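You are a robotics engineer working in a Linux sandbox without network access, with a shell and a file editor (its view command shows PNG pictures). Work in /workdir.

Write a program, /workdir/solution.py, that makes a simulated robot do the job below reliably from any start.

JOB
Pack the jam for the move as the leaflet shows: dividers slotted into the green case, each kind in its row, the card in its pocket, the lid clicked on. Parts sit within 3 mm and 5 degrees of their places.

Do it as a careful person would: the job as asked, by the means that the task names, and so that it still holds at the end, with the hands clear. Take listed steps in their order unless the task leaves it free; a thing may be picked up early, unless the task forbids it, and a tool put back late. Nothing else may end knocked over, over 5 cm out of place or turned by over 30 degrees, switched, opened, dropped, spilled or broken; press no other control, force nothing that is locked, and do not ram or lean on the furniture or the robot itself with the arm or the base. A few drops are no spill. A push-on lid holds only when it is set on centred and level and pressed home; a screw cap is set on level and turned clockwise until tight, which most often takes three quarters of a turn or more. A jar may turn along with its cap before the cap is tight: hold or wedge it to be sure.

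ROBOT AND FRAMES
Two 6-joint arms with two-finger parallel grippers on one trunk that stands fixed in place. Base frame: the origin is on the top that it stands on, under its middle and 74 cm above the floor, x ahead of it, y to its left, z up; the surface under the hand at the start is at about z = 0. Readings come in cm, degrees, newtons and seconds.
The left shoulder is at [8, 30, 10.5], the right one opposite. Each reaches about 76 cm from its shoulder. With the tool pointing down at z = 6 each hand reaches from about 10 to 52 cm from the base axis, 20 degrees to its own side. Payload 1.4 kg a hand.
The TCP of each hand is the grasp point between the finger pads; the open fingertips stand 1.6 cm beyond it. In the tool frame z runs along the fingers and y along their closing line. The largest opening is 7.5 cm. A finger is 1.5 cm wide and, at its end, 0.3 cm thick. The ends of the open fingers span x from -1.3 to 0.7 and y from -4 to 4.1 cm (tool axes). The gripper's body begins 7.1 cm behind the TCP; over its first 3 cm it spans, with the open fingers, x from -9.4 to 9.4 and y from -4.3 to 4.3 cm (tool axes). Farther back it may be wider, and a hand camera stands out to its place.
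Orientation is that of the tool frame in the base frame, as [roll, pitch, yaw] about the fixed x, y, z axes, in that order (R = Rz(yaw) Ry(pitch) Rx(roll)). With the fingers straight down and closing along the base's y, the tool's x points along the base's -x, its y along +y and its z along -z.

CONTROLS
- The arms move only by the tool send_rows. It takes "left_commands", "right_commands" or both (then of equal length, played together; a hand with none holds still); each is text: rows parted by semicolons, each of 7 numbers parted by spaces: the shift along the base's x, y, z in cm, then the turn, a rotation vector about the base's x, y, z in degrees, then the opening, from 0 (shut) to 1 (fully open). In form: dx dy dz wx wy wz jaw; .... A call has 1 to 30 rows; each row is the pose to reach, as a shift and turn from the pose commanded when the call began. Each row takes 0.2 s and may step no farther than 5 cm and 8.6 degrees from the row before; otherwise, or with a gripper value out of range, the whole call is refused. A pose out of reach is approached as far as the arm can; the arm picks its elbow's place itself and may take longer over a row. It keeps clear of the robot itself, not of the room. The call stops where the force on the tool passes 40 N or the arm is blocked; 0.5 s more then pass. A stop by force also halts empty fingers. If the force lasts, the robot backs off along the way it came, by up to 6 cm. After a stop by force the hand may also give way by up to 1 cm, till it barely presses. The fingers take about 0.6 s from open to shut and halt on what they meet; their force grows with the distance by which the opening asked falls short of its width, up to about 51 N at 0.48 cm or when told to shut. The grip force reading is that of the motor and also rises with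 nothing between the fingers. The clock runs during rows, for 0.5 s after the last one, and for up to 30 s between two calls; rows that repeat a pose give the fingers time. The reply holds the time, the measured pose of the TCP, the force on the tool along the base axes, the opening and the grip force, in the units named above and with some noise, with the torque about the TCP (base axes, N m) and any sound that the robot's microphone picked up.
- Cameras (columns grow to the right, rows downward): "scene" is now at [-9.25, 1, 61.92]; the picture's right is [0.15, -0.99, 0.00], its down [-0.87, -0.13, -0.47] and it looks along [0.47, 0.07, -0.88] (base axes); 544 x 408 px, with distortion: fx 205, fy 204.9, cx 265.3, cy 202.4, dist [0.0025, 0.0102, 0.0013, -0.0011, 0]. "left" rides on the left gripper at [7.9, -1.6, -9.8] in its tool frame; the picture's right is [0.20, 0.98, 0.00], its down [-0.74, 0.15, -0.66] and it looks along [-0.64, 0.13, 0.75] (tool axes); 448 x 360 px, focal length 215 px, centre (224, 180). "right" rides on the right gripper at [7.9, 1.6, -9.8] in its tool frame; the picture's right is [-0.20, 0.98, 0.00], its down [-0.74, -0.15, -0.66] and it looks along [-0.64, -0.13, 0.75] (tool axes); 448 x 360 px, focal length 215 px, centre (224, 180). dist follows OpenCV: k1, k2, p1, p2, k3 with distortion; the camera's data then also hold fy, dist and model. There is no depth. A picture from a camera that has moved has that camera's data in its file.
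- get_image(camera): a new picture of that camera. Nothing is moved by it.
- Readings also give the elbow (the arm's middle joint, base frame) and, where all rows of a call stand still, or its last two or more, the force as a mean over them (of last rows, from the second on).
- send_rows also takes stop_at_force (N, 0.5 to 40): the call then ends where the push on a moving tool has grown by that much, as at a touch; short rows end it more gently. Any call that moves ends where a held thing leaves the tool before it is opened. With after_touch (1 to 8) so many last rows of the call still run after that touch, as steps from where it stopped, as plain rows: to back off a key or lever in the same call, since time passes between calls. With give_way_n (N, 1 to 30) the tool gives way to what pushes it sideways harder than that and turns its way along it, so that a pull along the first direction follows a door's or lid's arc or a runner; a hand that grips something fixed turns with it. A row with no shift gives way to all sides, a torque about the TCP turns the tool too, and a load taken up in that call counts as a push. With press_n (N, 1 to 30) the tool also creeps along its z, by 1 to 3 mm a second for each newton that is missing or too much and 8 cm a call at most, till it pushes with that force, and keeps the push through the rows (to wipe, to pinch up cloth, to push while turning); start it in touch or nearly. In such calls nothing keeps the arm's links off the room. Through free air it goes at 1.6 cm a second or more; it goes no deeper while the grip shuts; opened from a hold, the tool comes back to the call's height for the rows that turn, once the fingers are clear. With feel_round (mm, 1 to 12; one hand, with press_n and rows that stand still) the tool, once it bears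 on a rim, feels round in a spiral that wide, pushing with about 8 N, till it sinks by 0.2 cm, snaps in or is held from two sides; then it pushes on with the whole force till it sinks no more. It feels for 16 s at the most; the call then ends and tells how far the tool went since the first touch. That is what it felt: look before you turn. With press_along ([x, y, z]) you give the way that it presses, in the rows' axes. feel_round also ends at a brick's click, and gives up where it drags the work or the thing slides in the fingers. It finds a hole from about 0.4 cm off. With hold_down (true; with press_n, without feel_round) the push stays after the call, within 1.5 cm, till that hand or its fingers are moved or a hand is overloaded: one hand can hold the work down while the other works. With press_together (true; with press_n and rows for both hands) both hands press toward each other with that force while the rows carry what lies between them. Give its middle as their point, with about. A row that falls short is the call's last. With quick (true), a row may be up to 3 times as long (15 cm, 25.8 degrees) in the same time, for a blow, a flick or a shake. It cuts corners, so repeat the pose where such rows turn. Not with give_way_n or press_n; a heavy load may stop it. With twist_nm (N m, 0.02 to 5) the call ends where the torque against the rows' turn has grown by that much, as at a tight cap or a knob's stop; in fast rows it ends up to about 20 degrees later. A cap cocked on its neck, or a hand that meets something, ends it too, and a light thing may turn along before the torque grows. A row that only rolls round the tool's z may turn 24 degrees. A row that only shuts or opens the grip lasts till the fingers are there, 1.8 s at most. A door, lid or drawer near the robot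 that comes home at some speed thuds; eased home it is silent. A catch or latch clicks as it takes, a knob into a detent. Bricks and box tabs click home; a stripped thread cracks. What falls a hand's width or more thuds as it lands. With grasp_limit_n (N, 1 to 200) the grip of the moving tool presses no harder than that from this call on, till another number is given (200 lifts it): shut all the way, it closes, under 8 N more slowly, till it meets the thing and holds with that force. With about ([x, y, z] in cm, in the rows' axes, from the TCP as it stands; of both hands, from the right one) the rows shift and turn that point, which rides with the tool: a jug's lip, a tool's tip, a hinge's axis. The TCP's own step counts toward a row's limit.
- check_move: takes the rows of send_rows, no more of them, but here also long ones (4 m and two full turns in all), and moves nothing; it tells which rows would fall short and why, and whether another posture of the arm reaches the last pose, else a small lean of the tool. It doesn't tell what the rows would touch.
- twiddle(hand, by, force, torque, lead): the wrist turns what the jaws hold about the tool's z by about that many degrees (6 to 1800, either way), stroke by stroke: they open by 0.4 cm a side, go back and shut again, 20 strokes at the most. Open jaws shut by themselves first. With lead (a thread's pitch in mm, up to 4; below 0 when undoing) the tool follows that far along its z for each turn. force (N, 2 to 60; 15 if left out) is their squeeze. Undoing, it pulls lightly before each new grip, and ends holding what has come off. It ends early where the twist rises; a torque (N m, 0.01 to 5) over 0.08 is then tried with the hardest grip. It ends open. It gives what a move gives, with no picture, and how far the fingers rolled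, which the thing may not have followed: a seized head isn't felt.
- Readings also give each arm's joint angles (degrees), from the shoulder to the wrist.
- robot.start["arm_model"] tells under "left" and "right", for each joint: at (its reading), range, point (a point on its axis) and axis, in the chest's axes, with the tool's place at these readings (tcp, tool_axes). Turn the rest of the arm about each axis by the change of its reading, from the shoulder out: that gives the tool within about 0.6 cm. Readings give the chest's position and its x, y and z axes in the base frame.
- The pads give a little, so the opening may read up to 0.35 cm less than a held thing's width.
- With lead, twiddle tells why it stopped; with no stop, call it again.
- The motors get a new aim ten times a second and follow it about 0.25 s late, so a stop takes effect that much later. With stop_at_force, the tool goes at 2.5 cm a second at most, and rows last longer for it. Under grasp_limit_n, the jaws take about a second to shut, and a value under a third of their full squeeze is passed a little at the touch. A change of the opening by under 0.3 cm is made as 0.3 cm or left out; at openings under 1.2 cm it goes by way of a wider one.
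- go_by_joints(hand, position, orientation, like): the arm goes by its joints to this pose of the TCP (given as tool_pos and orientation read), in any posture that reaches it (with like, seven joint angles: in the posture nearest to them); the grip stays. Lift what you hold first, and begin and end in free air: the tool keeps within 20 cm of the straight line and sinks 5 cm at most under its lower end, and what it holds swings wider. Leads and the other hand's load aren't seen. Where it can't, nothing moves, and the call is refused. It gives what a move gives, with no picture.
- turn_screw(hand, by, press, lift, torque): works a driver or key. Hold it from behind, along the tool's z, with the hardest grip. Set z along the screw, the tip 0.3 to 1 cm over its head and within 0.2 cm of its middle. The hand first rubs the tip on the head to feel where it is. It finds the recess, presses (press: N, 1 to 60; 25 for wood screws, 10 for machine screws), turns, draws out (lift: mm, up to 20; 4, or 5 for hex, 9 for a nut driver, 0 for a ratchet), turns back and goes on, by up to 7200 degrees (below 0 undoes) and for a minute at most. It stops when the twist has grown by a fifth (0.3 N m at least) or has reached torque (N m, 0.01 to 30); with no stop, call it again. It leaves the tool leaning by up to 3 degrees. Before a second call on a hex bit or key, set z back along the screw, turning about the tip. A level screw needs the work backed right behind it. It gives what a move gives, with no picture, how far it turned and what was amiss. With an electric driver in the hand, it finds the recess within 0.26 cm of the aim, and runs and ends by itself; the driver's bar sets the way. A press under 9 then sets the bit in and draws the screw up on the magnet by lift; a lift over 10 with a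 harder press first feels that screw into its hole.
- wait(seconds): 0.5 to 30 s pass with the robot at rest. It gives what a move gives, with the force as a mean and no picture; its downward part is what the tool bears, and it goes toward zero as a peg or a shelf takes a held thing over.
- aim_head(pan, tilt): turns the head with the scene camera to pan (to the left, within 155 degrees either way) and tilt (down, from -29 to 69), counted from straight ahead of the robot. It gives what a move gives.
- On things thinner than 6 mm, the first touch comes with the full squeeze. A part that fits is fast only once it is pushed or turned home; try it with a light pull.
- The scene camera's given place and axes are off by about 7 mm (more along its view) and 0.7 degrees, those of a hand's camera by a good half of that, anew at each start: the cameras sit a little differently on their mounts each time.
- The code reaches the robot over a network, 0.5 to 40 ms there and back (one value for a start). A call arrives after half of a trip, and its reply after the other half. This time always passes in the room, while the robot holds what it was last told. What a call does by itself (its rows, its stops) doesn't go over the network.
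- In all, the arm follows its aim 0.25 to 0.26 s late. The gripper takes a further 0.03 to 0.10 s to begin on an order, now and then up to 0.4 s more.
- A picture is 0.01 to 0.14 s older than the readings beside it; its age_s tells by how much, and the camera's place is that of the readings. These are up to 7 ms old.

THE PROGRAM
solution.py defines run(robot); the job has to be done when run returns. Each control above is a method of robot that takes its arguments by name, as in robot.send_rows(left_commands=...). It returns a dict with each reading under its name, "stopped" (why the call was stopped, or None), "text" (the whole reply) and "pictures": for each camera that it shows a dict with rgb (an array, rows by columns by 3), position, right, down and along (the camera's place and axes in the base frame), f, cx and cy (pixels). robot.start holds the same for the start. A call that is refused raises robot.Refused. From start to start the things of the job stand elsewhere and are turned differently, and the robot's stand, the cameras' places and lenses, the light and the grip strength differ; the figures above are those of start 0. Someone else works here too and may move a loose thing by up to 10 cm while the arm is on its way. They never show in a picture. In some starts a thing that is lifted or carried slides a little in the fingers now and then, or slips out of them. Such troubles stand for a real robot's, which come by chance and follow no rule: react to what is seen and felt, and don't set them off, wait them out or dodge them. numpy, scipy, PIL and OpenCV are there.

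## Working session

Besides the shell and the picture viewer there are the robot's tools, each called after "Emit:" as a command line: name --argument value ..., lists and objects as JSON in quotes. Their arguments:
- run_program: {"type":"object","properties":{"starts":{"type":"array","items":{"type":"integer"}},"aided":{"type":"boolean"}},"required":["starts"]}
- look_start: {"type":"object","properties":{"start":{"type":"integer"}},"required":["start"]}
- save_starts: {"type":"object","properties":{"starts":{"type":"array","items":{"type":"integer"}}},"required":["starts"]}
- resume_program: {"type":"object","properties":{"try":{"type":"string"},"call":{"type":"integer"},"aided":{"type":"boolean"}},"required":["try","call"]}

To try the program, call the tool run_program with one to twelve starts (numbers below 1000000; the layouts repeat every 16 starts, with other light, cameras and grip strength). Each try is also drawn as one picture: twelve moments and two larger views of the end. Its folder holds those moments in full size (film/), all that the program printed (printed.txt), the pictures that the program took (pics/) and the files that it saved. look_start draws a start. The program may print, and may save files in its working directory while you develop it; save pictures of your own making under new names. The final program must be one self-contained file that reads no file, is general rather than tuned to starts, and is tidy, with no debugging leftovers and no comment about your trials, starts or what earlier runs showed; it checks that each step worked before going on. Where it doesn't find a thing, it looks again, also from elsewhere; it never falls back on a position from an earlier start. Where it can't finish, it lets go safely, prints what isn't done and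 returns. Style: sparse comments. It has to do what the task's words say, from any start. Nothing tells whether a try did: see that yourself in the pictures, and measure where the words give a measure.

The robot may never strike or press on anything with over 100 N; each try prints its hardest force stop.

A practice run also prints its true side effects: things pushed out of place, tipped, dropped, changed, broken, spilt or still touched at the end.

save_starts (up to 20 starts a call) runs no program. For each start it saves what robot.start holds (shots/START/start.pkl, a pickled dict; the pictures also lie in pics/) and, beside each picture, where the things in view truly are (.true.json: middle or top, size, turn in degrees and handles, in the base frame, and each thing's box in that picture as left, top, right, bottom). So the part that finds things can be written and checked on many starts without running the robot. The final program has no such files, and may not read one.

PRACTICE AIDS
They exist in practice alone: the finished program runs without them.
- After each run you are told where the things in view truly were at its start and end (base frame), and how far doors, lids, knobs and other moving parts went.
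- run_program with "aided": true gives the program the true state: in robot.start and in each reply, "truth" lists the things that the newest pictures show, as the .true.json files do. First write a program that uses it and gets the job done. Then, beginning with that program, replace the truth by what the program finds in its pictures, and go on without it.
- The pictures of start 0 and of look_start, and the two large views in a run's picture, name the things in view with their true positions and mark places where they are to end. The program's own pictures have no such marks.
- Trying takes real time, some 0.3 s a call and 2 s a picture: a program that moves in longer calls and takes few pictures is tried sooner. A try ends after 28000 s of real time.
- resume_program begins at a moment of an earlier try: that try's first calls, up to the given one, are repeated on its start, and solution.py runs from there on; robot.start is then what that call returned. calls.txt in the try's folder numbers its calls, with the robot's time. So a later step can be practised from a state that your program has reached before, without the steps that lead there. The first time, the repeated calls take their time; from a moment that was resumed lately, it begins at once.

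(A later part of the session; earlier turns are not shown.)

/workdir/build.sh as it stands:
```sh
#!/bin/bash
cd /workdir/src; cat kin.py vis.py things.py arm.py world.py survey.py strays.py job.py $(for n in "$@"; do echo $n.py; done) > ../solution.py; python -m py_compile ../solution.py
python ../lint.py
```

```bash
cd /workdir && cat > ends/056.txt <<'EOF'
165: jam [24.5,-16.1,2.6], turned -72; white [27.9,-15.0,2.6], turned -73; blue [26.0,-18.7,2.6], turned -163; white [22.3,-16.8,2.6], turned -73; blue [24.3,-13.1,2.6], turned -162; fragile [15.2,-19.1,3.8], turned -72; cherry [28.9,-8.6,3.8]; cherry [32.4,-19.7,3.8]; cherry [30.8,-14.1,3.8]; peach [26.8,-21.6,3.8]; peach [25.0,-15.9,3.8]; peach [23.4,-10.2,3.8]; fig [21.1,-23.3,3.8]; fig [19.3,-17.8,3.8]; fig [17.7,-12.1,3.8]; clear [25.1,-15.9,7.2], turned -72
119: jam [31.5,-19.3,2.6], turned -88; white [35.0,-19.2,2.6], turned -88; blue [32.1,-22.2,2.6], turned -178; white [29.1,-19.4,2.6], turned -89; blue [31.9,-16.3,2.6], turned -179; fragile [21.9,-19.6,3.8], turned -89; cherry [37.6,-13.3,3.8]; cherry [37.9,-19.0,3.8]; cherry [38.1,-25.0,3.8]; peach [31.8,-13.5,3.8]; peach [32.0,-19.3,3.8]; peach [32.2,-25.2,3.8]; fig [26.1,-19.4,3.8]; fig [25.9,-13.6,3.8]; fig [26.1,-25.4,3.8]; clear [32.1,-19.3,7.2], turned 92
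121: jam [36.2,22.2,2.6], turned -179; white [36.3,18.7,2.6], turned -179; blue [33.3,21.6,2.6], turned 91; white [36.1,24.6,2.6], turned -179; blue [39.2,21.7,2.6], turned 91; fragile [35.9,31.9,3.8], turned -179; cherry [30.4,15.6,3.8]; cherry [36.4,15.8,3.8]; cherry [42.2,15.9,3.8]; peach [30.2,21.5,3.8]; peach [36.1,21.6,3.8]; peach [42.1,21.9,3.8]; fig [41.9,27.7,3.8]; fig [36.1,27.6,3.8]; fig [30.1,27.5,3.8]; clear [36.2,21.6,7.2], turned -179
EOF
python score.py ends/056.txt; grep -n "fig jar" runs/056_start119/debug.txt | grep -E "REVIEW|DONE|MISFIT" | cut -c1-220 | tail -50
```

```text
165 sites 15 worst fig 0.18 turn 0.5 | 4 5 4 12 12 9 10 11 7 7 14 12 18 4 3
119 sites 15 worst fig 0.24 turn 0.8 | 1 5 3 7 12 19 11 3 13 5 4 8 7 24 5
121 sites 15 worst fig 0.11 turn 0.5 | 3 6 1 7 3 5 7 4 9 10 10 3 8 11 5
534: MISFIT held fig jar [-0.01  0.05 -0.   -0.01 -0.    0.  ] 0.93  | true [-0.09 -6.    3.8 ] err [-0.06 -0.17  0.05] yaw 0.0 tilt 1.0/0.1
538: MISFIT fig jar [-0.06 -0.02 -0.   -0.01 -0.01  0.  ] 0.91  | true [-0.09 -6.    3.8 ] err [-0.09 -0.1   0.  ] yaw 0.0 tilt 0.0/0.0
542: DONE fig jar [-0.07 -0.01 -0.   -0.02  0.    0.  ] 0.83  | true [-0.09 -6.    3.8 ] err [-0.09 -0.1   0.  ] yaw 0.0 tilt 0.0/0.0
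570: MISFIT held fig jar [ 0.17 -0.05 -0.   -0.01  0.    0.  ] 0.92  | true [-5.79 -6.    3.8 ] err [-0.06 -0.01 -0.01] yaw 0.0 tilt 1.0/0.3
575: MISFIT held fig jar [ 0.01 -0.01 -0.    0.   -0.01 -0.  ] 0.93  | true [-5.99 -5.99  3.8 ] err [-0.08 -0.05  0.01] yaw 0.0 tilt 0.0/0.2
579: MISFIT fig jar [ 0.05 -0.06  0.    0.01  0.01 -0.  ] 0.90  | true [-5.89 -6.    3.8 ] err [ 0.01 -0.1   0.  ] yaw 0.0 tilt 0.0/0.0
583: DONE fig jar [ 0.04 -0.06 -0.   -0.   -0.01 -0.  ] 0.91  | true [-5.89 -6.    3.8 ] err [ 0.01 -0.1   0.  ] yaw 0.0 tilt 0.0/0.0
630: MISFIT held fig jar [ 0.09 -0.05 -0.   -0.01  0.01 -0.  ] 0.81  | true [ 5.91 -6.11  3.8 ] err [-0.05 -0.16  0.05] yaw 0.0 tilt 1.0/0.2
634: MISFIT fig jar [ 0.03 -0.12 -0.   -0.01  0.    0.  ] 0.79  | true [ 5.91 -6.21  3.8 ] err [ 0.01 -0.31  0.  ] yaw 0.0 tilt 0.0/0.0
638: DONE fig jar [ 0.03 -0.13 -0.   -0.02 -0.   -0.  ] 0.84  | true [ 5.91 -6.21  3.8 ] err [ 0.01 -0.31  0.  ] yaw 0.0 tilt 0.0/0.0
661: REVIEW 616 fig jar [ 0.03 -0.04 -0.    0.01 -0.01 -0.  ] 0.95  | true [-5.89 -6.    3.8 ] err [-0.03 -0.04  0.  ] yaw 0.0 tilt 0.0/0.0
664: REVIEW 616 fig jar [-0.02 -0.04 -0.   -0.   -0.    0.  ] 1.00  | true [-0.09 -6.    3.8 ] err [-0.02 -0.09  0.  ] yaw 0.0 tilt 0.0/0.0
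667: REVIEW 616 fig jar [ 0.03 -0.13  0.    0.01  0.01  0.  ] 0.87  | true [ 5.91 -6.21  3.8 ] err [-0.03 -0.18  0.  ] yaw 0.0 tilt 0.0/0.0
690: REVIEW 618 fig jar [ 0.01 -0.06  0.   -0.    0.02 -0.  ] 0.93  | true [-5.89 -6.    3.8 ] err [-0.03 -0.04  0.  ] yaw 0.0 tilt 0.0/0.0
693: REVIEW 618 fig jar [-0.03 -0.02 -0.    0.01 -0.   -0.  ] 0.98  | true [-0.09 -6.    3.8 ] err [-0.02 -0.09  0.  ] yaw 0.0 tilt 0.0/0.0
696: REVIEW 618 fig jar [0. 0. 0. 0. 0. 0.] 0.00  | true [ 5.91 -6.21  3.8 ] err [-0.03 -0.18  0.  ] yaw 0.0 tilt 0.0/0.0
719: REVIEW 620 fig jar [0. 0. 0. 0. 0. 0.] 0.00  | true [-5.89 -6.    3.8 ] err [-0.03 -0.04  0.  ] yaw 0.0 tilt 0.0/0.0
722: REVIEW 620 fig jar [0. 0. 0. 0. 0. 0.] 0.00  | true [-0.09 -6.    3.8 ] err [-0.02 -0.09  0.  ] yaw 0.0 tilt 0.0/0.0
725: REVIEW 620 fig jar [0. 0. 0. 0. 0. 0.] 0.00  | true [ 5.91 -6.21  3.8 ] err [-0.03 -0.18  0.  ] yaw 0.0 tilt 0.0/0.0
748: REVIEW 622 fig jar [ 0.02 -0.07 -0.    0.   -0.02 -0.  ] 0.91  | true [-5.89 -6.    3.8 ] err [-0.03 -0.04  0.  ] yaw 0.0 tilt 0.0/0.0
751: REVIEW 622 fig jar [-0.03 -0.05 -0.   -0.   -0.01 -0.  ] 0.81  | true [-0.09 -6.    3.8 ] err [-0.02 -0.09  0.  ] yaw 0.0 tilt 0.0/0.0
754: REVIEW 622 fig jar [ 0.04 -0.17 -0.   -0.01 -0.   -0.  ] 0.88  | true [ 5.91 -6.21  3.8 ] err [-0.03 -0.18  0.  ] yaw 0.0 tilt 0.0/0.0
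777: REVIEW 624 fig jar [0. 0. 0. 0. 0. 0.] 0.00  | true [-5.89 -6.    3.8 ] err [-0.03 -0.04  0.  ] yaw 0.0 tilt 0.0/0.0
780: REVIEW 624 fig jar [-0.08 -0.04  0.    0.01 -0.    0.  ] 1.00  | true [-0.09 -6.    3.8 ] err [-0.02 -0.09  0.  ] yaw 0.0 tilt 0.0/0.0
783: REVIEW 624 fig jar [ 0.07 -0.16 -0.    0.01  0.02  0.  ] 0.97  | true [ 5.91 -6.21  3.8 ] err [-0.03 -0.18  0.  ] yaw 0.0 tilt 0.0/0.0
806: REVIEW 626 fig jar [ 0.03 -0.07 -0.   -0.01 -0.   -0.  ] 0.70  | true [-5.89 -6.    3.8 ] err [-0.03 -0.04  0.  ] yaw 0.0 tilt 0.0/0.0
809: REVIEW 626 fig jar [-0.03 -0.03 -0.   -0.01 -0.    0.  ] 0.71  | true [-0.09 -6.    3.8 ] err [-0.02 -0.09  0.  ] yaw 0.0 tilt 0.0/0.0
812: REVIEW 626 fig jar [ 0.03 -0.09 -0.   -0.01  0.01 -0.  ] 0.96  | true [ 5.91 -6.21  3.8 ] err [-0.03 -0.18  0.  ] yaw 0.0 tilt 0.0/0.0
```

```bash
cd /workdir && sed -n 295,570p src/job.py
```

```text
    # Looking

    def sight(self, pic, thing, span=0.0):
        """Corrects the place of a thing on the table, and the arm's errors, from a hand's picture."""
        start = self.search(pic, thing, thing.T, span, 0.3, range(-6, 7, 3))[1] if span else None
        fit, accept = self.measure(pic, thing, start=start)
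        good = fit.share > (0.35 if self.veiled else 0.45) and fit.count > 15
        if good:
            accept()
        return fit.share * good

    def shifted(self, pic, thing, share):
        """Whether a thing fits better some way off: a long one that is shifted along itself half fits anywhere."""
        spot = self.search(pic, thing, thing.T, 10.2, 0.6, range(-15, 16, 5))[1]
        spot = self.search(pic, thing, spot, 0.9, 0.3, range(-4, 5, 2))[1]
        step = gap(np.eye(4), inv(thing.T) @ spot)
        fit = self.refit(pic, thing, np.zeros(3), (0.3, 0.3, 0.1, 0.3, 0.3, 1.5), guess=step)[0]
        return norm((step + fit.x)[:2]) > 0.7 and fit.share > share + 0.05

    def case_lifted(self, pic):
        shares = [self.refit(pic, self.case, np.zeros(3), (0.5, 0.5, 0.4, 2, 2, 2), (20, 12, 6, 3, 2, 2),
                             np.r_[0, 0, z, 0, 0, 0])[0].share for z in np.arange(0, 6.1, 1.5)]
        return max(shares) > shares[0] + 0.25

    def follow_up(self, arm, thing, span=0.0):
        """Looks at a thing that may have been shifted a little; returns the picture."""
        pic = clear = arm.look()
        if self.veiled:
            clear = pic.unveiled(apply(inv(pic.T) @ self.lid.T, self.lid.skin))
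        self.belief.loosen(thing.slot, (0.03, 0.03, 0.1))
        share = self.sight(clear, thing, span)
        if not share:
            self.belief.loosen(thing.slot, (1, 1, 3))
            share = self.sight(clear, thing, 2.4)
        if not share or share < 0.75 and thing not in self.jars and self.shifted(clear, thing, share):
            raise Lost(thing)
        pic.T = clear.T
        return pic

    def check_load(self, arm, pic, first=False, doubt=False):
        """Makes sure of the thing in the hand, and notices where it has slid in the fingers."""
        thing, point, pic.T = arm.held, apply(inv(arm.held.local), PAD), arm.T @ arm.mount
        near, local = self.refit(pic, thing, point, (0.15, 0.03, 0.1, 0.15, 0.4, 0.15))
        if near.share < (0.93 if doubt else 0.65):
            guesses = list(itertools.product((-0.6, 0, 0.6), (0, -0.6), range(-21, 22, 7)))
            if thing in self.plates:
                guesses += itertools.product(np.arange(-3, 3.1, 0.75), (-0.6, 0.6), (-7, 0, 7))
            fits = [self.refit(pic, thing, point, (0.3, 0.03, 0.3, 0.15, 2.5, 0.15), guess=np.array([x, 0, z, 0, a, 0]))
                    for x, z, a in guesses]
            scale = max(np.median([fit.sought for fit, _ in fits]), 10)

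            def merit(fit, slid):
                pad = apply(inv(slid), PAD)
                if min(distance(pad, np.eye(4), block) for block in thing.bulk) > 0.4:
                    return -np.inf
                slip = 0.02 * norm(pad - point) + 0.008 * tilt(inv(thing.local) @ slid)
                return (1.7 * fit.count - 0.7 * fit.sought) / scale - slip

            wide, slid = max(fits, key=lambda fit: merit(*fit))
            if wide.share > 0.65 and merit(wide, slid) > merit(near, local) + (0.12 if doubt else 0.2):
                thing.local = slid
                return
        if near.share > 0.6 and norm(near.x[:3]) > 0.15 or near.share > 0.3 and first:
            thing.local = local

    def pinpoint(self, pic, thing, spread, otherwise=None):
        """The pose on its carrier that a thing has in a picture; if it is not seen well, the one it had."""
        guesses = np.vstack([np.zeros(6), np.eye(3, 6), -np.eye(3, 6)]) * spread
        reaches = (16, 8, 4, 2, 2) if spread > 0.6 else (8, 4, 2, 2)
        fit, local = max((self.refit(pic, thing, thing.middle, np.repeat([0.6, 3], 3) * spread, reaches, guess)
                          for guess in guesses), key=lambda fit: fit[0].share)
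        if fit.share > 0.4 and fit.count > 12:
            return local
        if otherwise is None:
            return thing.local
        thing.local = otherwise
        return self.pinpoint(pic, thing, 0.7)

    def locate(self, thing, scene):
        """Looks for a missing thing from several sides: where it was last, then where its colour shows."""
        for spot in [thing.xy] * thing.seen + list(self.seeds(self.without_known(scene), thing.shapes[0].key, 3, 3)):
            views = []
            for _ in range(3):
                views = self.look_over(spot) or views
                stray = Stray(self, thing, spot, views + scene[:3])
                T, carrier, merit = stray.search(self.seats(thing))
                last, spot = spot, apply(T, thing.middle)[:2]
                if merit < 0.1 or norm(spot - last) < 7:
                    break
            if merit > 0.23 and views:
                break
        else:
            return
        thing.seen = True
        if not carrier:
            return thing.stand(T, (0.5, 0.5, 3))
        thing.ride(carrier, inv(carrier.T) @ T)
        if carrier is Table and thing in self.plates:
            thing.local = T @ stray.right_way_up([(pic, self.pinpoint(pic, thing, 0.5)) for pic in views])

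    def seats(self, thing):
        """The free slots and cells that a thing can fall into, as (carrier, pose on it)."""
        seats = [(self.case, site.local) for things, sites in self.steps() for site in sites
                 if things[0].bulk == thing.bulk and thing is not self.lid]
        if thing in self.plates and self.rack.known:
            seats += [(self.rack, shift(x, y, RACK_FLOOR)) for y in range(-6, 7, 3) for x in np.arange(-3, 3.1, 0.3)]
        return [(carrier, local) for carrier, local in seats if carrier.known and not any(
            other.carrier is carrier and norm((other.local - local)[int(carrier is self.rack):2, 3]) < 1
            for other in self.things)]

    def onlooker(self, spot):
        arm = min(self.arms, key=lambda arm: abs(norm(spot - arm.chain.base[:2]) - 28))
        self.make_way(arm)
        return arm

    def look_over(self, spot):
        arm, views = self.onlooker(spot), []
        for wish in self.VIEWS_OF_STRAYS:
            with contextlib.suppress(Trouble):
                arm.travel(self.view(arm, spot, *wish))
                views.append(arm.look())
                if self.case.known and norm(self.case.xy - spot) < 25:
                    self.sight(views[-1], self.case)
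                self.mask_arms(views[-1])
        return views

    def misfit(self, arm, thing, site, pic=None):
        """How a thing that stands in its seat is off, and how well it is seen there."""
        pic = pic or self.follow_up(arm, self.case)
        carrier, local = thing.carrier, thing.local
        thing.ride(self.case, site.local)
        sigma, starts = (0.1, 0.1, 0.2, 1.5, 1, 0.5), [((12, 6, 3, 2, 2), np.zeros(6))]
        if thing in self.jars:
            sigma = (0.3, 0.3, 0.001, 0.1, 0.1, 0.1)
            starts += [((3, 3, 2, 2), np.r_[xy, 0, 0, 0, 0]) for xy in itertools.product((-0.25, 0, 0.25), repeat=2)]
        fits = [(self.refit(pic, thing, np.zeros(3), sigma, *start)[0], start[1]) for start in starts]
        thing.ride(carrier, local)
        return max(((guess + fit.x, fit.share) for fit, guess in fits), key=lambda found: found[1])

    # Taking and setting down

    def make_way(self, arm):
        for other in self.arms:
            if other is not arm:
                other.park()

    def hover(self, arm, T, pivot):
        q, lean = arm.solve_leaning(T, pivot, 3)
        if np.isinf(lean):
            raise Trouble('the %s arm cannot reach' % arm.name)
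        arm.travel(q)

    def draw_out(self, arm):
        """Lifts a load that is in the case clear of it; if the case comes along, sets both back and lets go."""
        thing, start, pivot = arm.held, arm.T, arm.held.local[:3, 3]
        if not self.case.known or thing.bottom > RIM - 0.7 or norm(thing.xy - self.case.xy) > 11:
            return
        arm.line(shift(z=RIM + 0.5 - thing.bottom) @ start, pivot, 1.0)
        if thing in self.plates and self.case_lifted(arm.look()):
            arm.line(start, pivot, 0.5)
            arm.drop()
            self.rise(arm, 10.0)
            raise Lost(thing, 'sticks in the case')

    def rise(self, arm, height):
        """Straight up until the pads, or the load's foot, are at a height."""
        if arm.held:
            self.draw_out(arm)
        pivot, low = (arm.held.local[:3, 3], arm.held.bottom) if arm.held else (PAD, apply(arm.T, PAD)[2])
        if low < height:
            arm.line(shift(z=height - low) @ arm.T, pivot)

    def approach(self, arm, thing, turn, grip):
        grips, base = usual(thing), thing.carrier or thing
        self.make_way(arm)
        arm.open_to(self.opening(thing))
        tool = thing.T @ grips.turns[turn] @ grips.tool[grip]
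        self.hover(arm, shift(z=max(4.0, 10.3 - tool[2, 3])) @ tool, PAD)
        pic = self.follow_up(arm, base, 2.4)
        for jar in self.jars:
            if jar is not thing and jar.known and not jar.carrier and norm(jar.xy - thing.xy) < 13:
                self.sight(pic, jar, 1.2)

    def take(self, arm, thing, turn, grip):
        grips, base = usual(thing), thing.carrier or thing

        def tool(z=0.0):
            return shift(z=z) @ thing.T @ grips.turns[turn] @ grips.tool[grip]

        arm.line(tool(2.3), PAD)
        self.follow_up(arm, base)
        arm.settle(tool(2.3), PAD, 0.25, 2)
        arm.line(tool(), PAD, 1.0)
        self.follow_up(arm, base)
        if arm.settle(tool(), PAD, 0.15, 2) > 0.6:
            arm.failures.append(tool())
            raise Trouble('the fingers do not get down to the %s' % thing.name)
        self.grasp(arm, thing, thing.T @ grips.turns[turn], grips)
        thing.ready = True
        self.rise(arm, 8.0)
        self.check_load(arm, arm.look(), True)

    def grasp(self, arm, thing, T, grips, grip=0):
        """Shuts the fingers on a thing at pose T; the pads centre it and square it up."""
        pads, opening = inv(arm.T) @ T @ grips.pads[grip], arm.width
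        arm.open_to(0, grips.squeeze)
        if abs(arm.width - grips.width) > 0.6 or arm.width < 0.08:
            arm.open_to(opening)
            raise Trouble('the fingers miss the %s' % thing.name) if thing.carrier in self.arms else Lost(thing)
        pitch = np.degrees(np.arctan2(pads[0, 2], pads[2, 2]))
        thing.ride(arm, pose(spin(1, pitch), pads[:3, 3] * [1, 0, 1]) @ inv(grips.pads[grip]))
        arm.held, arm.held_width, arm.lift = thing, arm.width, WEIGHTS[thing.name]

    def seize(self, arm, thing, grips, turn, grip):
        """Closes in on a thing that lies askew or in the other hand, along the fingers."""
        def tool(back):
            return thing.T @ grips.turns[turn] @ grips.tool[grip] @ shift(z=-back)

        arm.open_to(grips.opening + (thing.carrier in self.arms))
        self.hover(arm, tool(7), PAD)
        first = thing.local
        try:
            for spread, back in ((1.0, 5), (0.5, 3.5), (0.3, 1.3), (0.15, 1.3)):
                thing.local = self.pinpoint(arm.look(), thing, spread, first if spread == 0.5 else None)
                if arm.settle(tool(back), PAD, 0.2, 2) > (0.8 if spread < 0.2 else 1.2):
                    raise Trouble('the fingers do not get to the %s' % thing.name)
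            arm.line(tool(-0.3 if grips.sink and apply(thing.T, thing.middle)[2] < 1 else 0), PAD, 0.5)
            self.grasp(arm, thing, thing.T @ grips.turns[turn], grips, grip)
        except Trouble:
            arm.failures.append(tool(0))
            arm.line(arm.T @ shift(z=-5), PAD, 1.0)
            raise
        thing.ready = grips.usual and thing not in self.jars

    def rescue(self, thing):
        cost, arm, grips, turn, grip = self.plan_rescue(thing, thing.T)
        if np.isinf(cost):
            return self.shove(thing)
        self.make_way(arm)
        self.seize(arm, thing, grips, turn, grip)
        arm.line(shift(z=1.8) @ arm.T, PAD, 0.5)
        self.rise(arm, 8.0)
        if grips.usual:
            self.check_load(arm, arm.look(), True)

    def shove(self, thing):
        arm, tool, move = self.plan_shove(thing)
        self.make_way(arm)
        arm.open_to(0)
        self.hover(arm, shift(z=7) @ tool, PAD)
        for spread, height in ((1.0, 4), (0.5, 1)):
            before, thing.local = apply(thing.T, thing.middle), self.pinpoint(arm.look(), thing, spread)
            tool = pose(p=apply(thing.T, thing.middle) - before) @ tool
            arm.settle(shift(z=height) @ tool, TIP, 0.3, 1)
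        arm.lift = 0.0 if thing in self.jars else -4.0
        try:
            for T in (tool, move @ tool):
                arm.line(shift(z=-0.2) @ T, TIP, 0.6)
        finally:
            arm.lift, thing.local = 0.0, move @ thing.local
            thing.lose()
        self.look_around()

    def hand_over(self, giver, sites):
        taker, thing = next(arm for arm in self.arms if arm is not giver), giver.held
        offer, grips, turn, grip = self.plan_handover(giver, taker, sites)
        taker.park()
        giver.travel(offer)
        self.seize(taker, thing, grips, turn, grip)
        giver.held, giver.lift = None, 0.0
        giver.open_to(giver.width + 1.5)
        giver.line(giver.T @ shift(z=-7), PAD, 1.0)
        giver.park()

    def put(self, arm, site):
```

```bash
cd /workdir && ./build.sh; cp solution.py old/solution_057_final.py; rm -rf old/src_057; cp -r src old/src_057; wc solution.py; grep -nE "truth|pickle|open\(|TRUTH|start ?[0-9]|debug|imwrite|/workdir" solution.py; grep -n "print(" solution.py; grep -c "#" solution.py
```

```text
ATTR? w sum 288
  2346  14584 118305 solution.py
1138:    def in_the_open(self, pic, points):
1147:        amount = np.nan_to_num(self.plan_view(pictures, key, grid)) * self.in_the_open(pictures[-1], grid)
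1252:        allowed = self.in_the_open(pictures[-1], grid)
1351:        clutter = (~world.in_the_open(pic, foot - [1.5, 0, 0]) | ~world.on_table(foot, 1.5)
2344:        print('Stopped: %s. Not in place: %s.' % (trouble, ', '.join(missing)))
26
```

Emit:
run_program --starts '[123,124,125,126,127,128,129,130,131,132,134,181]'

```text
start 123: the program ran to its end; ended at 1072 s after 755 calls; force stops 0; side effects: none; picture: runs/057_start123/film.png
truly, at the start (base frame, cm): jam case middle [33.3, -6.6, 2.6], turned -89.0 degrees; white divider middle [23.4, -24.2, 3.0], turned -151.0 degrees; blue divider middle [26.3, -29.4, 3.0], turned -151.0 degrees; white divider middle [24.8, -26.8, 3.0], turned -151.0 degrees; blue divider middle [27.7, -32.0, 3.0], turned -151.0 degrees; fragile card middle [29.2, -34.6, 4.2], turned -151.0 degrees; cherry jam jar middle [36.4, 12.1, 3.4], turned -40.0 degrees; cherry jam jar middle [14.9, 24.0, 3.4], turned -59.0 degrees; cherry jam jar middle [20.2, 11.1, 3.4], turned -88.0 degrees; peach jam jar middle [60.4, 21.9, 3.4], turned 152.0 degrees; peach jam jar middle [42.1, 37.3, 3.4], turned -63.0 degrees; peach jam jar middle [13.1, 14.8, 3.4], turned 89.0 degrees; fig jam jar middle [46.5, 18.2, 3.4], turned 43.0 degrees; fig jam jar middle [15.6, -12.4, 3.4], turned -104.0 degrees; fig jam jar middle [10.1, -3.3, 3.4], turned 77.0 degrees; clear lid middle [41.5, -52.1, 2.8], turned -19.0 degrees
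truly, at the end (base frame, cm): jam case middle [33.3, -6.6, 2.6], turned -89.0 degrees; white divider middle [36.9, -6.6, 2.6], turned -89.0 degrees; blue divider middle [34.0, -9.6, 2.6], turned -178.0 degrees; white divider middle [30.9, -6.7, 2.6], turned -89.0 degrees; blue divider middle [33.9, -3.6, 2.6], turned -179.0 degrees; fragile card middle [23.7, -7.0, 3.8], turned -88.0 degrees; cherry jam jar middle [39.6, -0.7, 3.8], turned -52.0 degrees; cherry jam jar middle [40.0, -12.4, 3.8], turned -93.0 degrees; cherry jam jar middle [39.8, -6.5, 3.8], turned -117.0 degrees; peach jam jar middle [34.0, -12.5, 3.8], turned 127.0 degrees; peach jam jar middle [33.9, -0.6, 3.8], turned -121.0 degrees; peach jam jar middle [33.9, -6.7, 3.8], turned 46.0 degrees; fig jam jar middle [27.9, -0.8, 3.8], turned 15.0 degrees; fig jam jar middle [27.9, -6.8, 3.8], turned -117.0 degrees; fig jam jar middle [28.1, -12.6, 3.8], turned 49.0 degrees; clear lid middle [33.9, -6.6, 7.2], turned 92.0 degrees

start 124: the program ran to its end; ended at 790 s after 603 calls; force stops 0; side effects: none; picture: runs/057_start124/film.png
truly, at the start (base frame, cm): jam case middle [30.8, -1.0, 2.6], turned -1.0 degrees; white divider middle [23.4, -15.0, 3.0], turned 175.0 degrees; blue divider middle [22.9, -20.9, 3.0], turned 175.0 degrees; white divider middle [23.2, -17.9, 3.0], turned 175.0 degrees; blue divider middle [22.6, -23.9, 3.0], turned 175.0 degrees; fragile card middle [22.3, -26.9, 4.2], turned 175.0 degrees; cherry jam jar middle [29.4, 21.0, 3.4], turned 129.0 degrees; cherry jam jar middle [18.3, 18.6, 3.4], turned -166.0 degrees; cherry jam jar middle [34.5, 29.4, 3.4], turned -64.0 degrees; peach jam jar middle [43.7, 29.7, 3.4], turned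 -126.0 degrees; peach jam jar middle [19.9, 26.3, 3.4], turned 78.0 degrees; peach jam jar middle [33.5, 38.4, 3.4], turned -8.0 degrees; fig jam jar middle [24.5, 48.6, 3.4], turned 90.0 degrees; fig jam jar middle [19.0, 37.9, 3.4], turned 179.0 degrees; fig jam jar middle [37.3, 48.9, 3.4], turned -77.0 degrees; clear lid middle [42.5, -41.5, 2.8], turned -13.0 degrees
truly, at the end (base frame, cm): jam case middle [30.8, -1.0, 2.6], turned -1.0 degrees; white divider middle [30.9, 2.5, 2.6], turned 179.0 degrees; blue divider middle [33.8, -0.5, 2.6], turned -91.0 degrees; white divider middle [30.7, -3.4, 2.6], turned 179.0 degrees; blue divider middle [27.9, -0.4, 2.6], turned -91.0 degrees; fragile card middle [30.5, -10.8, 3.8], turned 179.0 degrees; cherry jam jar middle [31.0, 5.4, 3.8], turned 84.0 degrees; cherry jam jar middle [36.9, 5.4, 3.8], turned 162.0 degrees; cherry jam jar middle [25.0, 5.7, 3.8], turned -109.0 degrees; peach jam jar middle [25.0, -0.3, 3.8], turned -172.0 degrees; peach jam jar middle [36.7, -0.7, 3.8], turned 2.0 degrees; peach jam jar middle [30.9, -0.5, 3.8], turned -68.0 degrees; fig jam jar middle [30.7, -6.2, 3.8], turned -1.0 degrees; fig jam jar middle [36.6, -6.4, 3.8], turned 58.0 degrees; fig jam jar middle [24.8, -6.1, 3.8], turned -152.0 degrees; clear lid middle [30.8, -0.4, 7.2], turned -1.0 degrees

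start 125: the program ran to its end; ended at 749 s after 582 calls; force stops 0; side effects: none; picture: runs/057_start125/film.png
truly, at the start (base frame, cm): jam case middle [23.0, 1.8, 2.6], turned -179.0 degrees; white divider middle [36.1, -18.1, 3.0], turned -180.0 degrees; blue divider middle [36.1, -24.1, 3.0], turned -180.0 degrees; white divider middle [36.1, -21.1, 3.0], turned -180.0 degrees; blue divider middle [36.1, -27.1, 3.0], turned -180.0 degrees; fragile card middle [36.1, -30.1, 4.2], turned -180.0 degrees; cherry jam jar middle [20.5, 45.5, 3.4], turned -51.0 degrees; cherry jam jar middle [47.3, 11.1, 3.4], turned 60.0 degrees; cherry jam jar middle [40.0, 2.7, 3.4], turned -90.0 degrees; peach jam jar middle [23.5, 35.9, 3.4], turned -107.0 degrees; peach jam jar middle [36.4, 26.4, 3.4], turned -161.0 degrees; peach jam jar middle [35.9, 16.8, 3.4], turned 93.0 degrees; fig jam jar middle [46.9, 32.8, 3.4], turned 133.0 degrees; fig jam jar middle [35.1, 35.5, 3.4], turned -20.0 degrees; fig jam jar middle [20.2, 23.5, 3.4], turned 130.0 degrees; clear lid middle [43.9, -47.1, 2.8], turned -86.0 degrees
truly, at the end (base frame, cm): jam case middle [23.0, 1.8, 2.6], turned -179.0 degrees; white divider middle [23.0, -1.8, 2.6], turned -179.0 degrees; blue divider middle [20.1, 1.1, 2.6], turned -89.0 degrees; white divider middle [22.9, 4.1, 2.6], turned -179.0 degrees; blue divider middle [26.0, 1.2, 2.6], turned -89.0 degrees; fragile card middle [22.9, 11.4, 3.8], turned 1.0 degrees; cherry jam jar middle [23.2, -4.6, 3.8], turned -171.0 degrees; cherry jam jar middle [17.4, -4.7, 3.8], turned 31.0 degrees; cherry jam jar middle [29.0, -4.6, 3.8], turned -103.0 degrees; peach jam jar middle [17.1, 1.0, 3.8], turned 164.0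 degrees; peach jam jar middle [23.0, 1.3, 3.8], turned 141.0 degrees; peach jam jar middle [29.0, 1.4, 3.8], turned 65.0 degrees; fig jam jar middle [28.8, 7.1, 3.8], turned 74.0 degrees; fig jam jar middle [23.0, 7.1, 3.8], turned -93.0 degrees; fig jam jar middle [17.0, 7.1, 3.8], turned 87.0 degrees; clear lid middle [23.0, 1.2, 7.2], turned 1.0 degrees

start 126: the program ran to its end; ended at 774 s after 578 calls; force stops 0; side effects: none; picture: runs/057_start126/film.png
truly, at the start (base frame, cm): jam case middle [33.4, 7.0, 2.6], turned -90.0 degrees; white divider middle [34.3, -7.7, 3.0], turned -162.0 degrees; blue divider middle [36.1, -13.4, 3.0], turned -162.0 degrees; white divider middle [35.2, -10.6, 3.0], turned -162.0 degrees; blue divider middle [37.0, -16.3, 3.0], turned -162.0 degrees; fragile card middle [37.9, -19.1, 4.2], turned -162.0 degrees; cherry jam jar middle [9.6, 16.9, 3.4], turned 102.0 degrees; cherry jam jar middle [22.0, 26.7, 3.4], turned -81.0 degrees; cherry jam jar middle [46.9, 32.0, 3.4], turned 24.0 degrees; peach jam jar middle [19.3, 54.4, 3.4], turned -94.0 degrees; peach jam jar middle [38.1, 23.9, 3.4], turned -127.0 degrees; peach jam jar middle [38.4, 43.2, 3.4], turned 165.0 degrees; fig jam jar middle [46.5, 21.5, 3.4], turned 158.0 degrees; fig jam jar middle [21.0, 35.7, 3.4], turned -29.0 degrees; clear lid middle [28.2, -35.2, 2.8], turned -96.0 degrees; slotted block middle [36.1, -13.4, 1.1], turned -72.0 degrees
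truly, at the end (base frame, cm): jam case middle [33.4, 7.0, 2.6], turned -90.0 degrees; white divider middle [36.9, 7.0, 2.6], turned -90.0 degrees; blue divider middle [34.0, 4.1, 2.6], turned -180.0 degrees; white divider middle [31.0, 7.0, 2.6], turned -90.0 degrees; blue divider middle [33.9, 9.9, 2.6], turned -180.0 degrees; fragile card middle [23.7, 6.9, 3.8], turned -90.0 degrees; cherry jam jar middle [39.9, 1.1, 3.8], turned 56.0 degrees; cherry jam jar middle [40.0, 12.9, 3.8], turned -141.0 degrees; cherry jam jar middle [39.7, 7.0, 3.8], turned -6.0 degrees; peach jam jar middle [34.0, 13.0, 3.8], turned 161.0 degrees; peach jam jar middle [34.0, 1.2, 3.8], turned -158.0 degrees; peach jam jar middle [34.0, 7.1, 3.8], turned 120.0 degrees; fig jam jar middle [28.1, 12.9, 3.8], turned 113.0 degrees; fig jam jar middle [28.1, 1.1, 3.8], turned -135.0 degrees; fig jam jar middle [28.0, 7.0, 3.8], turned -146.0 degrees; clear lid middle [34.0, 7.0, 7.2], turned 90.0 degrees

start 127: the program ran to its end; ended at 840 s after 634 calls; force stops 0; side effects: none; picture: runs/057_start127/film.png
truly, at the start (base frame, cm): jam case middle [36.0, 2.5, 2.6], turned -105.0 degrees; white divider middle [37.6, -13.8, 3.0], turned 173.0 degrees; blue divider middle [36.9, -19.8, 3.0], turned 173.0 degrees; white divider middle [37.3, -16.8, 3.0], turned 173.0 degrees; blue divider middle [36.5, -22.7, 3.0], turned 173.0 degrees; fragile card middle [36.2, -25.7, 4.2], turned 173.0 degrees; cherry jam jar middle [24.2, 42.5, 3.4], turned 117.0 degrees; cherry jam jar middle [17.5, 2.9, 3.4], turned 113.0 degrees; cherry jam jar middle [37.2, 39.7, 3.4], turned -3.0 degrees; peach jam jar middle [42.6, 19.8, 3.4], turned 165.0 degrees;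 peach jam jar middle [42.1, 28.3, 3.4], turned 162.0 degrees; peach jam jar middle [38.9, 48.5, 3.4], turned 147.0 degrees; fig jam jar middle [14.4, 17.0, 3.4], turned 89.0 degrees; fig jam jar middle [20.3, 31.6, 3.4], turned 20.0 degrees; fig jam jar middle [29.0, 23.9, 3.4], turned -33.0 degrees; clear lid middle [43.0, -42.2, 2.8], turned -66.0 degrees
truly, at the end (base frame, cm): jam case middle [36.0, 2.5, 2.6], turned -105.0 degrees; white divider middle [39.5, 1.6, 2.6], turned -106.0 degrees; blue divider middle [35.9, -0.5, 2.6], turned 165.0 degrees; white divider middle [33.8, 3.1, 2.6], turned -106.0 degrees; blue divider middle [37.5, 5.2, 2.6], turned -15.0 degrees; fragile card middle [26.8, 5.0, 3.8], turned -105.0 degrees; cherry jam jar middle [43.9, 6.5, 3.8], turned 41.0 degrees; cherry jam jar middle [40.7, -4.9, 3.8], turned 82.0 degrees; cherry jam jar middle [42.3, 0.9, 3.8], turned -63.0 degrees; peach jam jar middle [35.0, -3.3, 3.8], turned 119.0 degrees; peach jam jar middle [38.2, 8.0, 3.8], turned 116.0 degrees; peach jam jar middle [36.6, 2.3, 3.8], turned 71.0 degrees; fig jam jar middle [32.5, 9.6, 3.8], turned 58.0 degrees; fig jam jar middle [29.4, -1.7, 3.8], turned -71.0 degrees; fig jam jar middle [31.0, 4.1, 3.8], turned -64.0 degrees; clear lid middle [36.6, 2.3, 7.2], turned 75.0 degrees

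start 128: the program ran to its end; ended at 2194 s after 1276 calls; force stops 0; side effects: none; picture: runs/057_start128/film.png
truly, at the start (base frame, cm): jam case middle [27.1, 15.1, 2.6], turned -90.0 degrees; white divider middle [36.7, -4.5, 3.0], turned 155.0 degrees; blue divider middle [34.2, -9.9, 3.0], turned 155.0 degrees; white divider middle [35.4, -7.2, 3.0], turned 155.0 degrees; blue divider middle [32.9, -12.7, 3.0], turned 155.0 degrees; fragile card middle [31.6, -15.4, 4.2], turned 155.0 degrees; cherry jam jar middle [24.1, 32.4, 3.4], turned -98.0 degrees; cherry jam jar middle [43.3, 37.4, 3.4], turned 53.0 degrees; peach jam jar middle [34.2, 34.0, 3.4], turned -115.0 degrees; peach jam jar middle [14.2, 47.1, 3.4], turned -55.0 degrees; peach jam jar middle [34.7, 46.8, 3.4], turned -75.0 degrees; fig jam jar middle [0.3, 18.0, 3.4], turned -115.0 degrees; fig jam jar middle [25.7, 54.9, 3.4], turned 25.0 degrees; fig jam jar middle [10.9, 9.5, 3.4], turned -38.0 degrees; clear lid middle [27.7, -33.6, 2.8], turned -169.0 degrees; slotted block middle [34.2, -9.9, 1.1], turned -115.0 degrees
truly, at the end (base frame, cm): jam case middle [27.2, 15.1, 2.6], turned -89.0 degrees; white divider middle [36.7, -4.5, 3.0], turned 155.0 degrees; blue divider middle [30.8, 15.2, 2.6], turned 91.0 degrees; white divider middle [24.9, 15.0, 2.6], turned 91.0 degrees; blue divider middle [24.4, -19.8, 1.3], turned -172.0 degrees; fragile card middle [31.8, -15.1, 4.2], turned 155.0 degrees; cherry jam jar middle [19.3, 35.5, 3.4], turned -97.0 degrees; cherry jam jar middle [23.8, 41.5, 3.4], turned 169.0 degrees; cherry jam jar middle [43.3, 37.4, 3.4], turned 53.0 degrees; peach jam jar middle [34.2, 34.0, 3.4], turned -115.0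 degrees; peach jam jar middle [14.2, 47.1, 3.4], turned -55.0 degrees; peach jam jar middle [34.7, 46.8, 3.4], turned -75.0 degrees; fig jam jar middle [0.3, 18.0, 3.4], turned -115.0 degrees; fig jam jar middle [25.7, 54.9, 3.4], turned 25.0 degrees; fig jam jar middle [10.9, 9.5, 3.4], turned -38.0 degrees; clear lid middle [27.7, -33.6, 2.8], turned -169.0 degrees
Stopped: the blue divider does not stay in its place. Not in place: blue divider, blue divider, card, cherry jar, cherry jar, cherry jar, peach jar, peach jar, peach jar, fig jar, fig jar, fig jar, lid.

start 129: the program ran to its end; ended at 1061 s after 723 calls; force stops 0; side effects: none; picture: runs/057_start129/film.png
truly, at the start (base frame, cm): jam case middle [35.5, -16.2, 2.6], turned -90.0 degrees; white divider middle [28.3, -30.8, 3.0], turned -178.0 degrees; blue divider middle [28.5, -36.8, 3.0], turned -178.0 degrees; white divider middle [28.4, -33.8, 3.0], turned -178.0 degrees; blue divider middle [28.6, -39.8, 3.0], turned -178.0 degrees; fragile card middle [28.7, -42.8, 4.2], turned -178.0 degrees; cherry jam jar middle [38.1, -0.1, 3.4], turned -13.0 degrees; cherry jam jar middle [18.0, -21.1, 3.4], turned 46.0 degrees; cherry jam jar middle [29.0, 7.3, 3.4], turned 109.0 degrees; peach jam jar middle [43.3, 15.8, 3.4], turned -120.0 degrees; peach jam jar middle [21.5, 30.2, 3.4], turned -65.0 degrees; peach jam jar middle [8.3, 12.3, 3.4], turned -13.0 degrees; fig jam jar middle [46.0, 5.5, 3.4], turned -18.0 degrees; fig jam jar middle [58.1, 12.4, 3.4], turned 179.0 degrees; fig jam jar middle [20.6, -13.1, 3.4], turned -95.0 degrees; clear lid middle [37.4, -62.9, 2.8], turned 140.0 degrees
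truly, at the end (base frame, cm): jam case middle [35.5, -16.2, 2.6], turned -90.0 degrees; white divider middle [39.0, -16.2, 2.6], turned -90.0 degrees; blue divider middle [36.1, -19.1, 2.6], turned -180.0 degrees; white divider middle [33.1, -16.2, 2.6], turned -90.0 degrees; blue divider middle [36.0, -13.2, 2.6], turned 180.0 degrees; fragile card middle [25.9, -16.1, 3.8], turned -90.0 degrees; cherry jam jar middle [41.9, -10.3, 3.8], turned -14.0 degrees; cherry jam jar middle [42.0, -22.0, 3.8], turned 90.0 degrees; cherry jam jar middle [41.8, -16.2, 3.8], turned 78.0 degrees; peach jam jar middle [36.1, -10.2, 3.8], turned -139.0 degrees; peach jam jar middle [36.1, -22.1, 3.8], turned 159.0 degrees; peach jam jar middle [36.0, -16.2, 3.8], turned -15.0 degrees; fig jam jar middle [30.2, -10.4, 3.8], turned -34.0 degrees; fig jam jar middle [30.0, -22.2, 3.8], turned 103.0 degrees; fig jam jar middle [30.2, -16.2, 3.8], turned -96.0 degrees; clear lid middle [36.1, -16.2, 7.2], turned -90.0 degrees

start 130: the program ran to its end; ended at 838 s after 627 calls; force stops 0; side effects: none; picture: runs/057_start130/film.png
truly, at the start (base frame, cm): jam case middle [37.5, -16.7, 2.6], turned 13.0 degrees; white divider middle [34.5, -33.7, 3.0], turned -166.0 degrees; blue divider middle [36.0, -39.5, 3.0], turned -166.0 degrees; white divider middle [35.3, -36.6, 3.0], turned -166.0 degrees; blue divider middle [36.8, -42.4, 3.0], turned -166.0 degrees; fragile card middle [37.5, -45.3, 4.2], turned -166.0 degrees; cherry jam jar middle [21.6, 24.3, 3.4], turned 51.0 degrees; cherry jam jar middle [18.8, -10.5, 3.4], turned -86.0 degrees; cherry jam jar middle [35.5, 7.9, 3.4], turned -13.0 degrees; peach jam jar middle [8.7, 5.9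, 3.4], turned 17.0 degrees; peach jam jar middle [59.4, 9.5, 3.4], turned -24.0 degrees; peach jam jar middle [18.1, 0.9, 3.4], turned -10.0 degrees; fig jam jar middle [37.1, -0.2, 3.4], turned -88.0 degrees; fig jam jar middle [30.7, 31.1, 3.4], turned 121.0 degrees; fig jam jar middle [38.9, 17.2, 3.4], turned 42.0 degrees; clear lid middle [33.6, -62.6, 2.8], turned 9.0 degrees
truly, at the end (base frame, cm): jam case middle [37.6, -16.7, 2.6], turned 13.0 degrees; white divider middle [36.7, -13.3, 2.6], turned -167.0 degrees; blue divider middle [40.3, -15.5, 2.6], turned -76.0 degrees; white divider middle [38.1, -19.0, 2.6], turned -167.0 degrees; blue divider middle [34.6, -16.9, 2.6], turned -77.0 degrees; fragile card middle [39.7, -26.1, 3.8], turned -166.0 degrees; cherry jam jar middle [41.6, -8.9, 3.8], turned 4.0 degrees; cherry jam jar middle [30.3, -11.7, 3.8], turned -102.0 degrees; cherry jam jar middle [36.1, -10.5, 3.8], turned -16.0 degrees; peach jam jar middle [37.4, -16.1, 3.8], turned -14.0 degrees; peach jam jar middle [43.1, -14.7, 3.8], turned -100.0 degrees; peach jam jar middle [31.6, -17.5, 3.8], turned -41.0 degrees; fig jam jar middle [38.8, -21.8, 3.8], turned -120.0 degrees; fig jam jar middle [33.1, -23.2, 3.8], turned -30.0 degrees; fig jam jar middle [44.3, -20.5, 3.8], turned -4.0 degrees; clear lid middle [37.4, -16.1, 7.2], turned 13.0 degrees

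start 131: the program ran to its end; ended at 832 s after 623 calls; force stops 0; side effects: none; picture: runs/057_start131/film.png
truly, at the start (base frame, cm): jam case middle [35.4, -3.4, 2.6], turned 89.0 degrees; white divider middle [39.4, -20.6, 3.0], turned 176.0 degrees; blue divider middle [39.1, -26.6, 3.0], turned 176.0 degrees; white divider middle [39.2, -23.6, 3.0], turned 176.0 degrees; blue divider middle [38.9, -29.6, 3.0], turned 176.0 degrees; fragile card middle [38.7, -32.6, 4.2], turned 176.0 degrees; cherry jam jar middle [25.6, 34.2, 3.4], turned 83.0 degrees; cherry jam jar middle [33.6, 11.9, 3.4], turned 15.0 degrees; cherry jam jar middle [38.1, 36.8, 3.4], turned -149.0 degrees; peach jam jar middle [28.5, 24.7, 3.4], turned 140.0 degrees; peach jam jar middle [54.7, 18.9, 3.4], turned -16.0 degrees; peach jam jar middle [51.0, 36.2, 3.4], turned -102.0 degrees; fig jam jar middle [43.4, 12.2, 3.4], turned 139.0 degrees; fig jam jar middle [17.4, -18.1, 3.4], turned 58.0 degrees; fig jam jar middle [5.8, 8.4, 3.4], turned 96.0 degrees; clear lid middle [34.4, -52.2, 2.8], turned 47.0 degrees
truly, at the end (base frame, cm): jam case middle [35.4, -3.4, 2.6], turned 89.0 degrees; white divider middle [31.8, -3.3, 2.6], turned -91.0 degrees; blue divider middle [34.7, -0.4, 2.6], turned 180.0 degrees; white divider middle [37.7, -3.4, 2.6], turned -91.0 degrees; blue divider middle [34.7, -6.4, 2.6], turned 179.0 degrees; fragile card middle [45.1, -3.6, 3.8], turned -91.0 degrees; cherry jam jar middle [28.6, -9.1, 3.8], turned 6.0 degrees; cherry jam jar middle [28.9, -3.3, 3.8], turned 12.0 degrees; cherry jam jar middle [29.0, 2.7, 3.8], turned 164.0 degrees; peach jam jar middle [34.7, 2.6, 3.8], turned 108.0 degrees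; peach jam jar middle [34.6, -9.3, 3.8], turned -33.0 degrees; peach jam jar middle [34.8, -3.4, 3.8], turned -149.0 degrees; fig jam jar middle [40.8, 2.5, 3.8], turned 121.0 degrees; fig jam jar middle [40.5, -9.3, 3.8], turned 86.0 degrees; fig jam jar middle [40.6, -3.4, 3.8], turned 168.0 degrees; clear lid middle [34.8, -3.4, 7.2], turned 89.0 degrees

start 132: the program ran to its end; ended at 824 s after 624 calls; force stops 0; side effects: none; picture: runs/057_start132/film.png
truly, at the start (base frame, cm): jam case middle [36.6, -21.4, 2.6], turned -82.0 degrees; white divider middle [27.6, -35.6, 3.0], turned -178.0 degrees; blue divider middle [27.8, -41.6, 3.0], turned -178.0 degrees; white divider middle [27.7, -38.6, 3.0], turned -178.0 degrees; blue divider middle [27.9, -44.6, 3.0], turned -178.0 degrees; cherry jam jar middle [16.0, 2.6, 3.4], turned 96.0 degrees; cherry jam jar middle [24.9, -2.3, 3.4], turned -9.0 degrees; cherry jam jar middle [46.3, -5.6, 3.4], turned -121.0 degrees; peach jam jar middle [9.3, 11.7, 3.4], turned 85.0 degrees; peach jam jar middle [18.5, -17.7, 3.4], turned 131.0 degrees; peach jam jar middle [35.2, -4.4, 3.4], turned 62.0 degrees; fig jam jar middle [41.2, 10.9, 3.4], turned -87.0 degrees; fig jam jar middle [54.5, 15.2, 3.4], turned -18.0 degrees; fig jam jar middle [28.1, 5.3, 3.4], turned 110.0 degrees; clear lid middle [31.8, -65.1, 2.8], turned -72.0 degrees; slotted block middle [27.8, -41.6, 1.1], turned -88.0 degrees
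truly, at the end (base frame, cm): jam case middle [36.6, -21.4, 2.6], turned -82.0 degrees; white divider middle [40.1, -21.0, 2.6], turned -83.0 degrees; blue divider middle [37.5, -24.3, 2.6], turned -172.0 degrees; white divider middle [34.3, -21.7, 2.6], turned -83.0 degrees; blue divider middle [36.8, -18.4, 2.6], turned -173.0 degrees; fragile card middle [27.1, -22.8, 3.8], turned -83.0 degrees; cherry jam jar middle [43.1, -20.7, 3.8], turned 28.0 degrees; cherry jam jar middle [42.2, -14.7, 3.8], turned -17.0 degrees; cherry jam jar middle [43.7, -26.3, 3.8], turned 171.0 degrees; peach jam jar middle [36.3, -15.5, 3.8], turned 92.0 degrees; peach jam jar middle [37.9, -27.1, 3.8], turned 93.0 degrees; peach jam jar middle [37.1, -21.3, 3.8], turned 38.0 degrees; fig jam jar middle [32.0, -28.1, 3.8], turned -155.0 degrees; fig jam jar middle [30.5, -16.2, 3.8], turned -41.0 degrees; fig jam jar middle [31.2, -22.1, 3.8], turned 72.0 degrees; clear lid middle [37.2, -21.3, 7.2], turned 98.0 degrees

start 134: the program ran to its end; ended at 797 s after 598 calls; force stops 0; side effects: none; picture: runs/057_start134/film.png
truly, at the start (base frame, cm): jam case middle [21.6, 2.7, 2.6], turned -1.0 degrees; white divider middle [31.2, -12.9, 3.0], turned 158.0 degrees; blue divider middle [28.9, -18.4, 3.0], turned 158.0 degrees; white divider middle [30.0, -15.6, 3.0], turned 158.0 degrees; blue divider middle [27.7, -21.2, 3.0], turned 158.0 degrees; fragile card middle [26.6, -24.0, 4.2], turned 158.0 degrees; cherry jam jar middle [53.7, 48.6, 3.4], turned 113.0 degrees; cherry jam jar middle [30.9, 23.9, 3.4], turned 53.0 degrees; cherry jam jar middle [37.6, -2.5, 3.4], turned 7.0 degrees; peach jam jar middle [16.1, 47.3, 3.4], turned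 14.0 degrees; peach jam jar middle [35.8, 11.4, 3.4], turned -11.0 degrees; peach jam jar middle [24.5, 47.5, 3.4], turned -55.0 degrees; fig jam jar middle [45.8, 14.1, 3.4], turned -169.0 degrees; fig jam jar middle [16.1, 23.0, 3.4], turned -130.0 degrees; fig jam jar middle [42.3, 34.7, 3.4], turned 3.0 degrees; clear lid middle [39.6, -44.9, 2.8], turned 150.0 degrees
truly, at the end (base frame, cm): jam case middle [21.6, 2.7, 2.6], turned -1.0 degrees; white divider middle [21.6, 6.2, 2.6], turned 179.0 degrees; blue divider middle [24.6, 3.2, 2.6], turned -91.0 degrees; white divider middle [21.5, 0.3, 2.6], turned 179.0 degrees; blue divider middle [18.6, 3.3, 2.6], turned -91.0 degrees; fragile card middle [21.4, -7.0, 3.8], turned 179.0 degrees; cherry jam jar middle [15.7, 9.3, 3.8], turned 22.0 degrees; cherry jam jar middle [21.8, 9.2, 3.8], turned 9.0 degrees; cherry jam jar middle [27.5, 9.1, 3.8], turned 8.0 degrees; peach jam jar middle [15.8, 3.4, 3.8], turned -105.0 degrees; peach jam jar middle [27.5, 3.3, 3.8], turned -25.0 degrees; peach jam jar middle [21.7, 3.3, 3.8], turned -158.0 degrees; fig jam jar middle [27.3, -2.7, 3.8], turned 162.0 degrees; fig jam jar middle [15.7, -2.4, 3.8], turned 96.0 degrees; fig jam jar middle [21.6, -2.6, 3.8], turned -54.0 degrees; clear lid middle [21.6, 3.3, 7.2], turned 179.0 degrees

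start 181: the program ran to its end; ended at 767 s after 580 calls; force stops 0; side effects: none; picture: runs/057_start181/film.png
truly, at the start (base frame, cm): jam case middle [24.5, -16.1, 2.6], turned -72.0 degrees; white divider middle [31.9, -34.1, 3.0], turned 170.0 degrees; blue divider middle [30.9, -40.0, 3.0], turned 170.0 degrees; white divider middle [31.4, -37.0, 3.0], turned 170.0 degrees; blue divider middle [30.4, -42.9, 3.0], turned 170.0 degrees; cherry jam jar middle [38.6, 30.6, 3.4], turned 168.0 degrees; cherry jam jar middle [35.4, 9.0, 3.4], turned 51.0 degrees; cherry jam jar middle [48.1, 17.7, 3.4], turned -122.0 degrees; peach jam jar middle [9.0, 11.8, 3.4], turned 18.0 degrees; peach jam jar middle [32.9, 1.1, 3.4], turned -75.0 degrees; peach jam jar middle [34.3, 21.9, 3.4], turned 45.0 degrees; fig jam jar middle [44.4, -1.5, 3.4], turned 108.0 degrees; fig jam jar middle [44.7, -24.3, 3.4], turned 134.0 degrees; fig jam jar middle [44.8, -11.4, 3.4], turned 54.0 degrees; clear lid middle [34.8, -63.2, 2.8], turned 178.0 degrees; slotted block middle [30.9, -40.0, 1.1], turned -100.0 degrees
truly, at the end (base frame, cm): jam case middle [24.5, -16.1, 2.6], turned -72.0 degrees; white divider middle [27.8, -15.0, 2.6], turned -72.0 degrees; blue divider middle [25.9, -18.7, 2.6], turned -163.0 degrees; white divider middle [22.2, -16.8, 2.6], turned -72.0 degrees; blue divider middle [24.2, -13.1, 2.6], turned -163.0 degrees; fragile card middle [15.2, -19.1, 3.8], turned -73.0 degrees; cherry jam jar middle [29.0, -8.5, 3.8], turned 128.0 degrees; cherry jam jar middle [32.3, -19.7, 3.8], turned 10.0 degrees; cherry jam jar middle [30.5, -14.0, 3.8], turned -162.0 degrees; peach jam jar middle [26.8, -21.5, 3.8],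 turned -36.0 degrees; peach jam jar middle [25.0, -15.9, 3.8], turned -102.0 degrees; peach jam jar middle [23.2, -10.2, 3.8], turned -10.0 degrees; fig jam jar middle [21.1, -23.3, 3.8], turned 68.0 degrees; fig jam jar middle [19.4, -17.7, 3.8], turned 153.0 degrees; fig jam jar middle [17.6, -12.2, 3.8], turned 88.0 degrees; clear lid middle [25.0, -15.9, 7.2], turned -72.0 degrees
```

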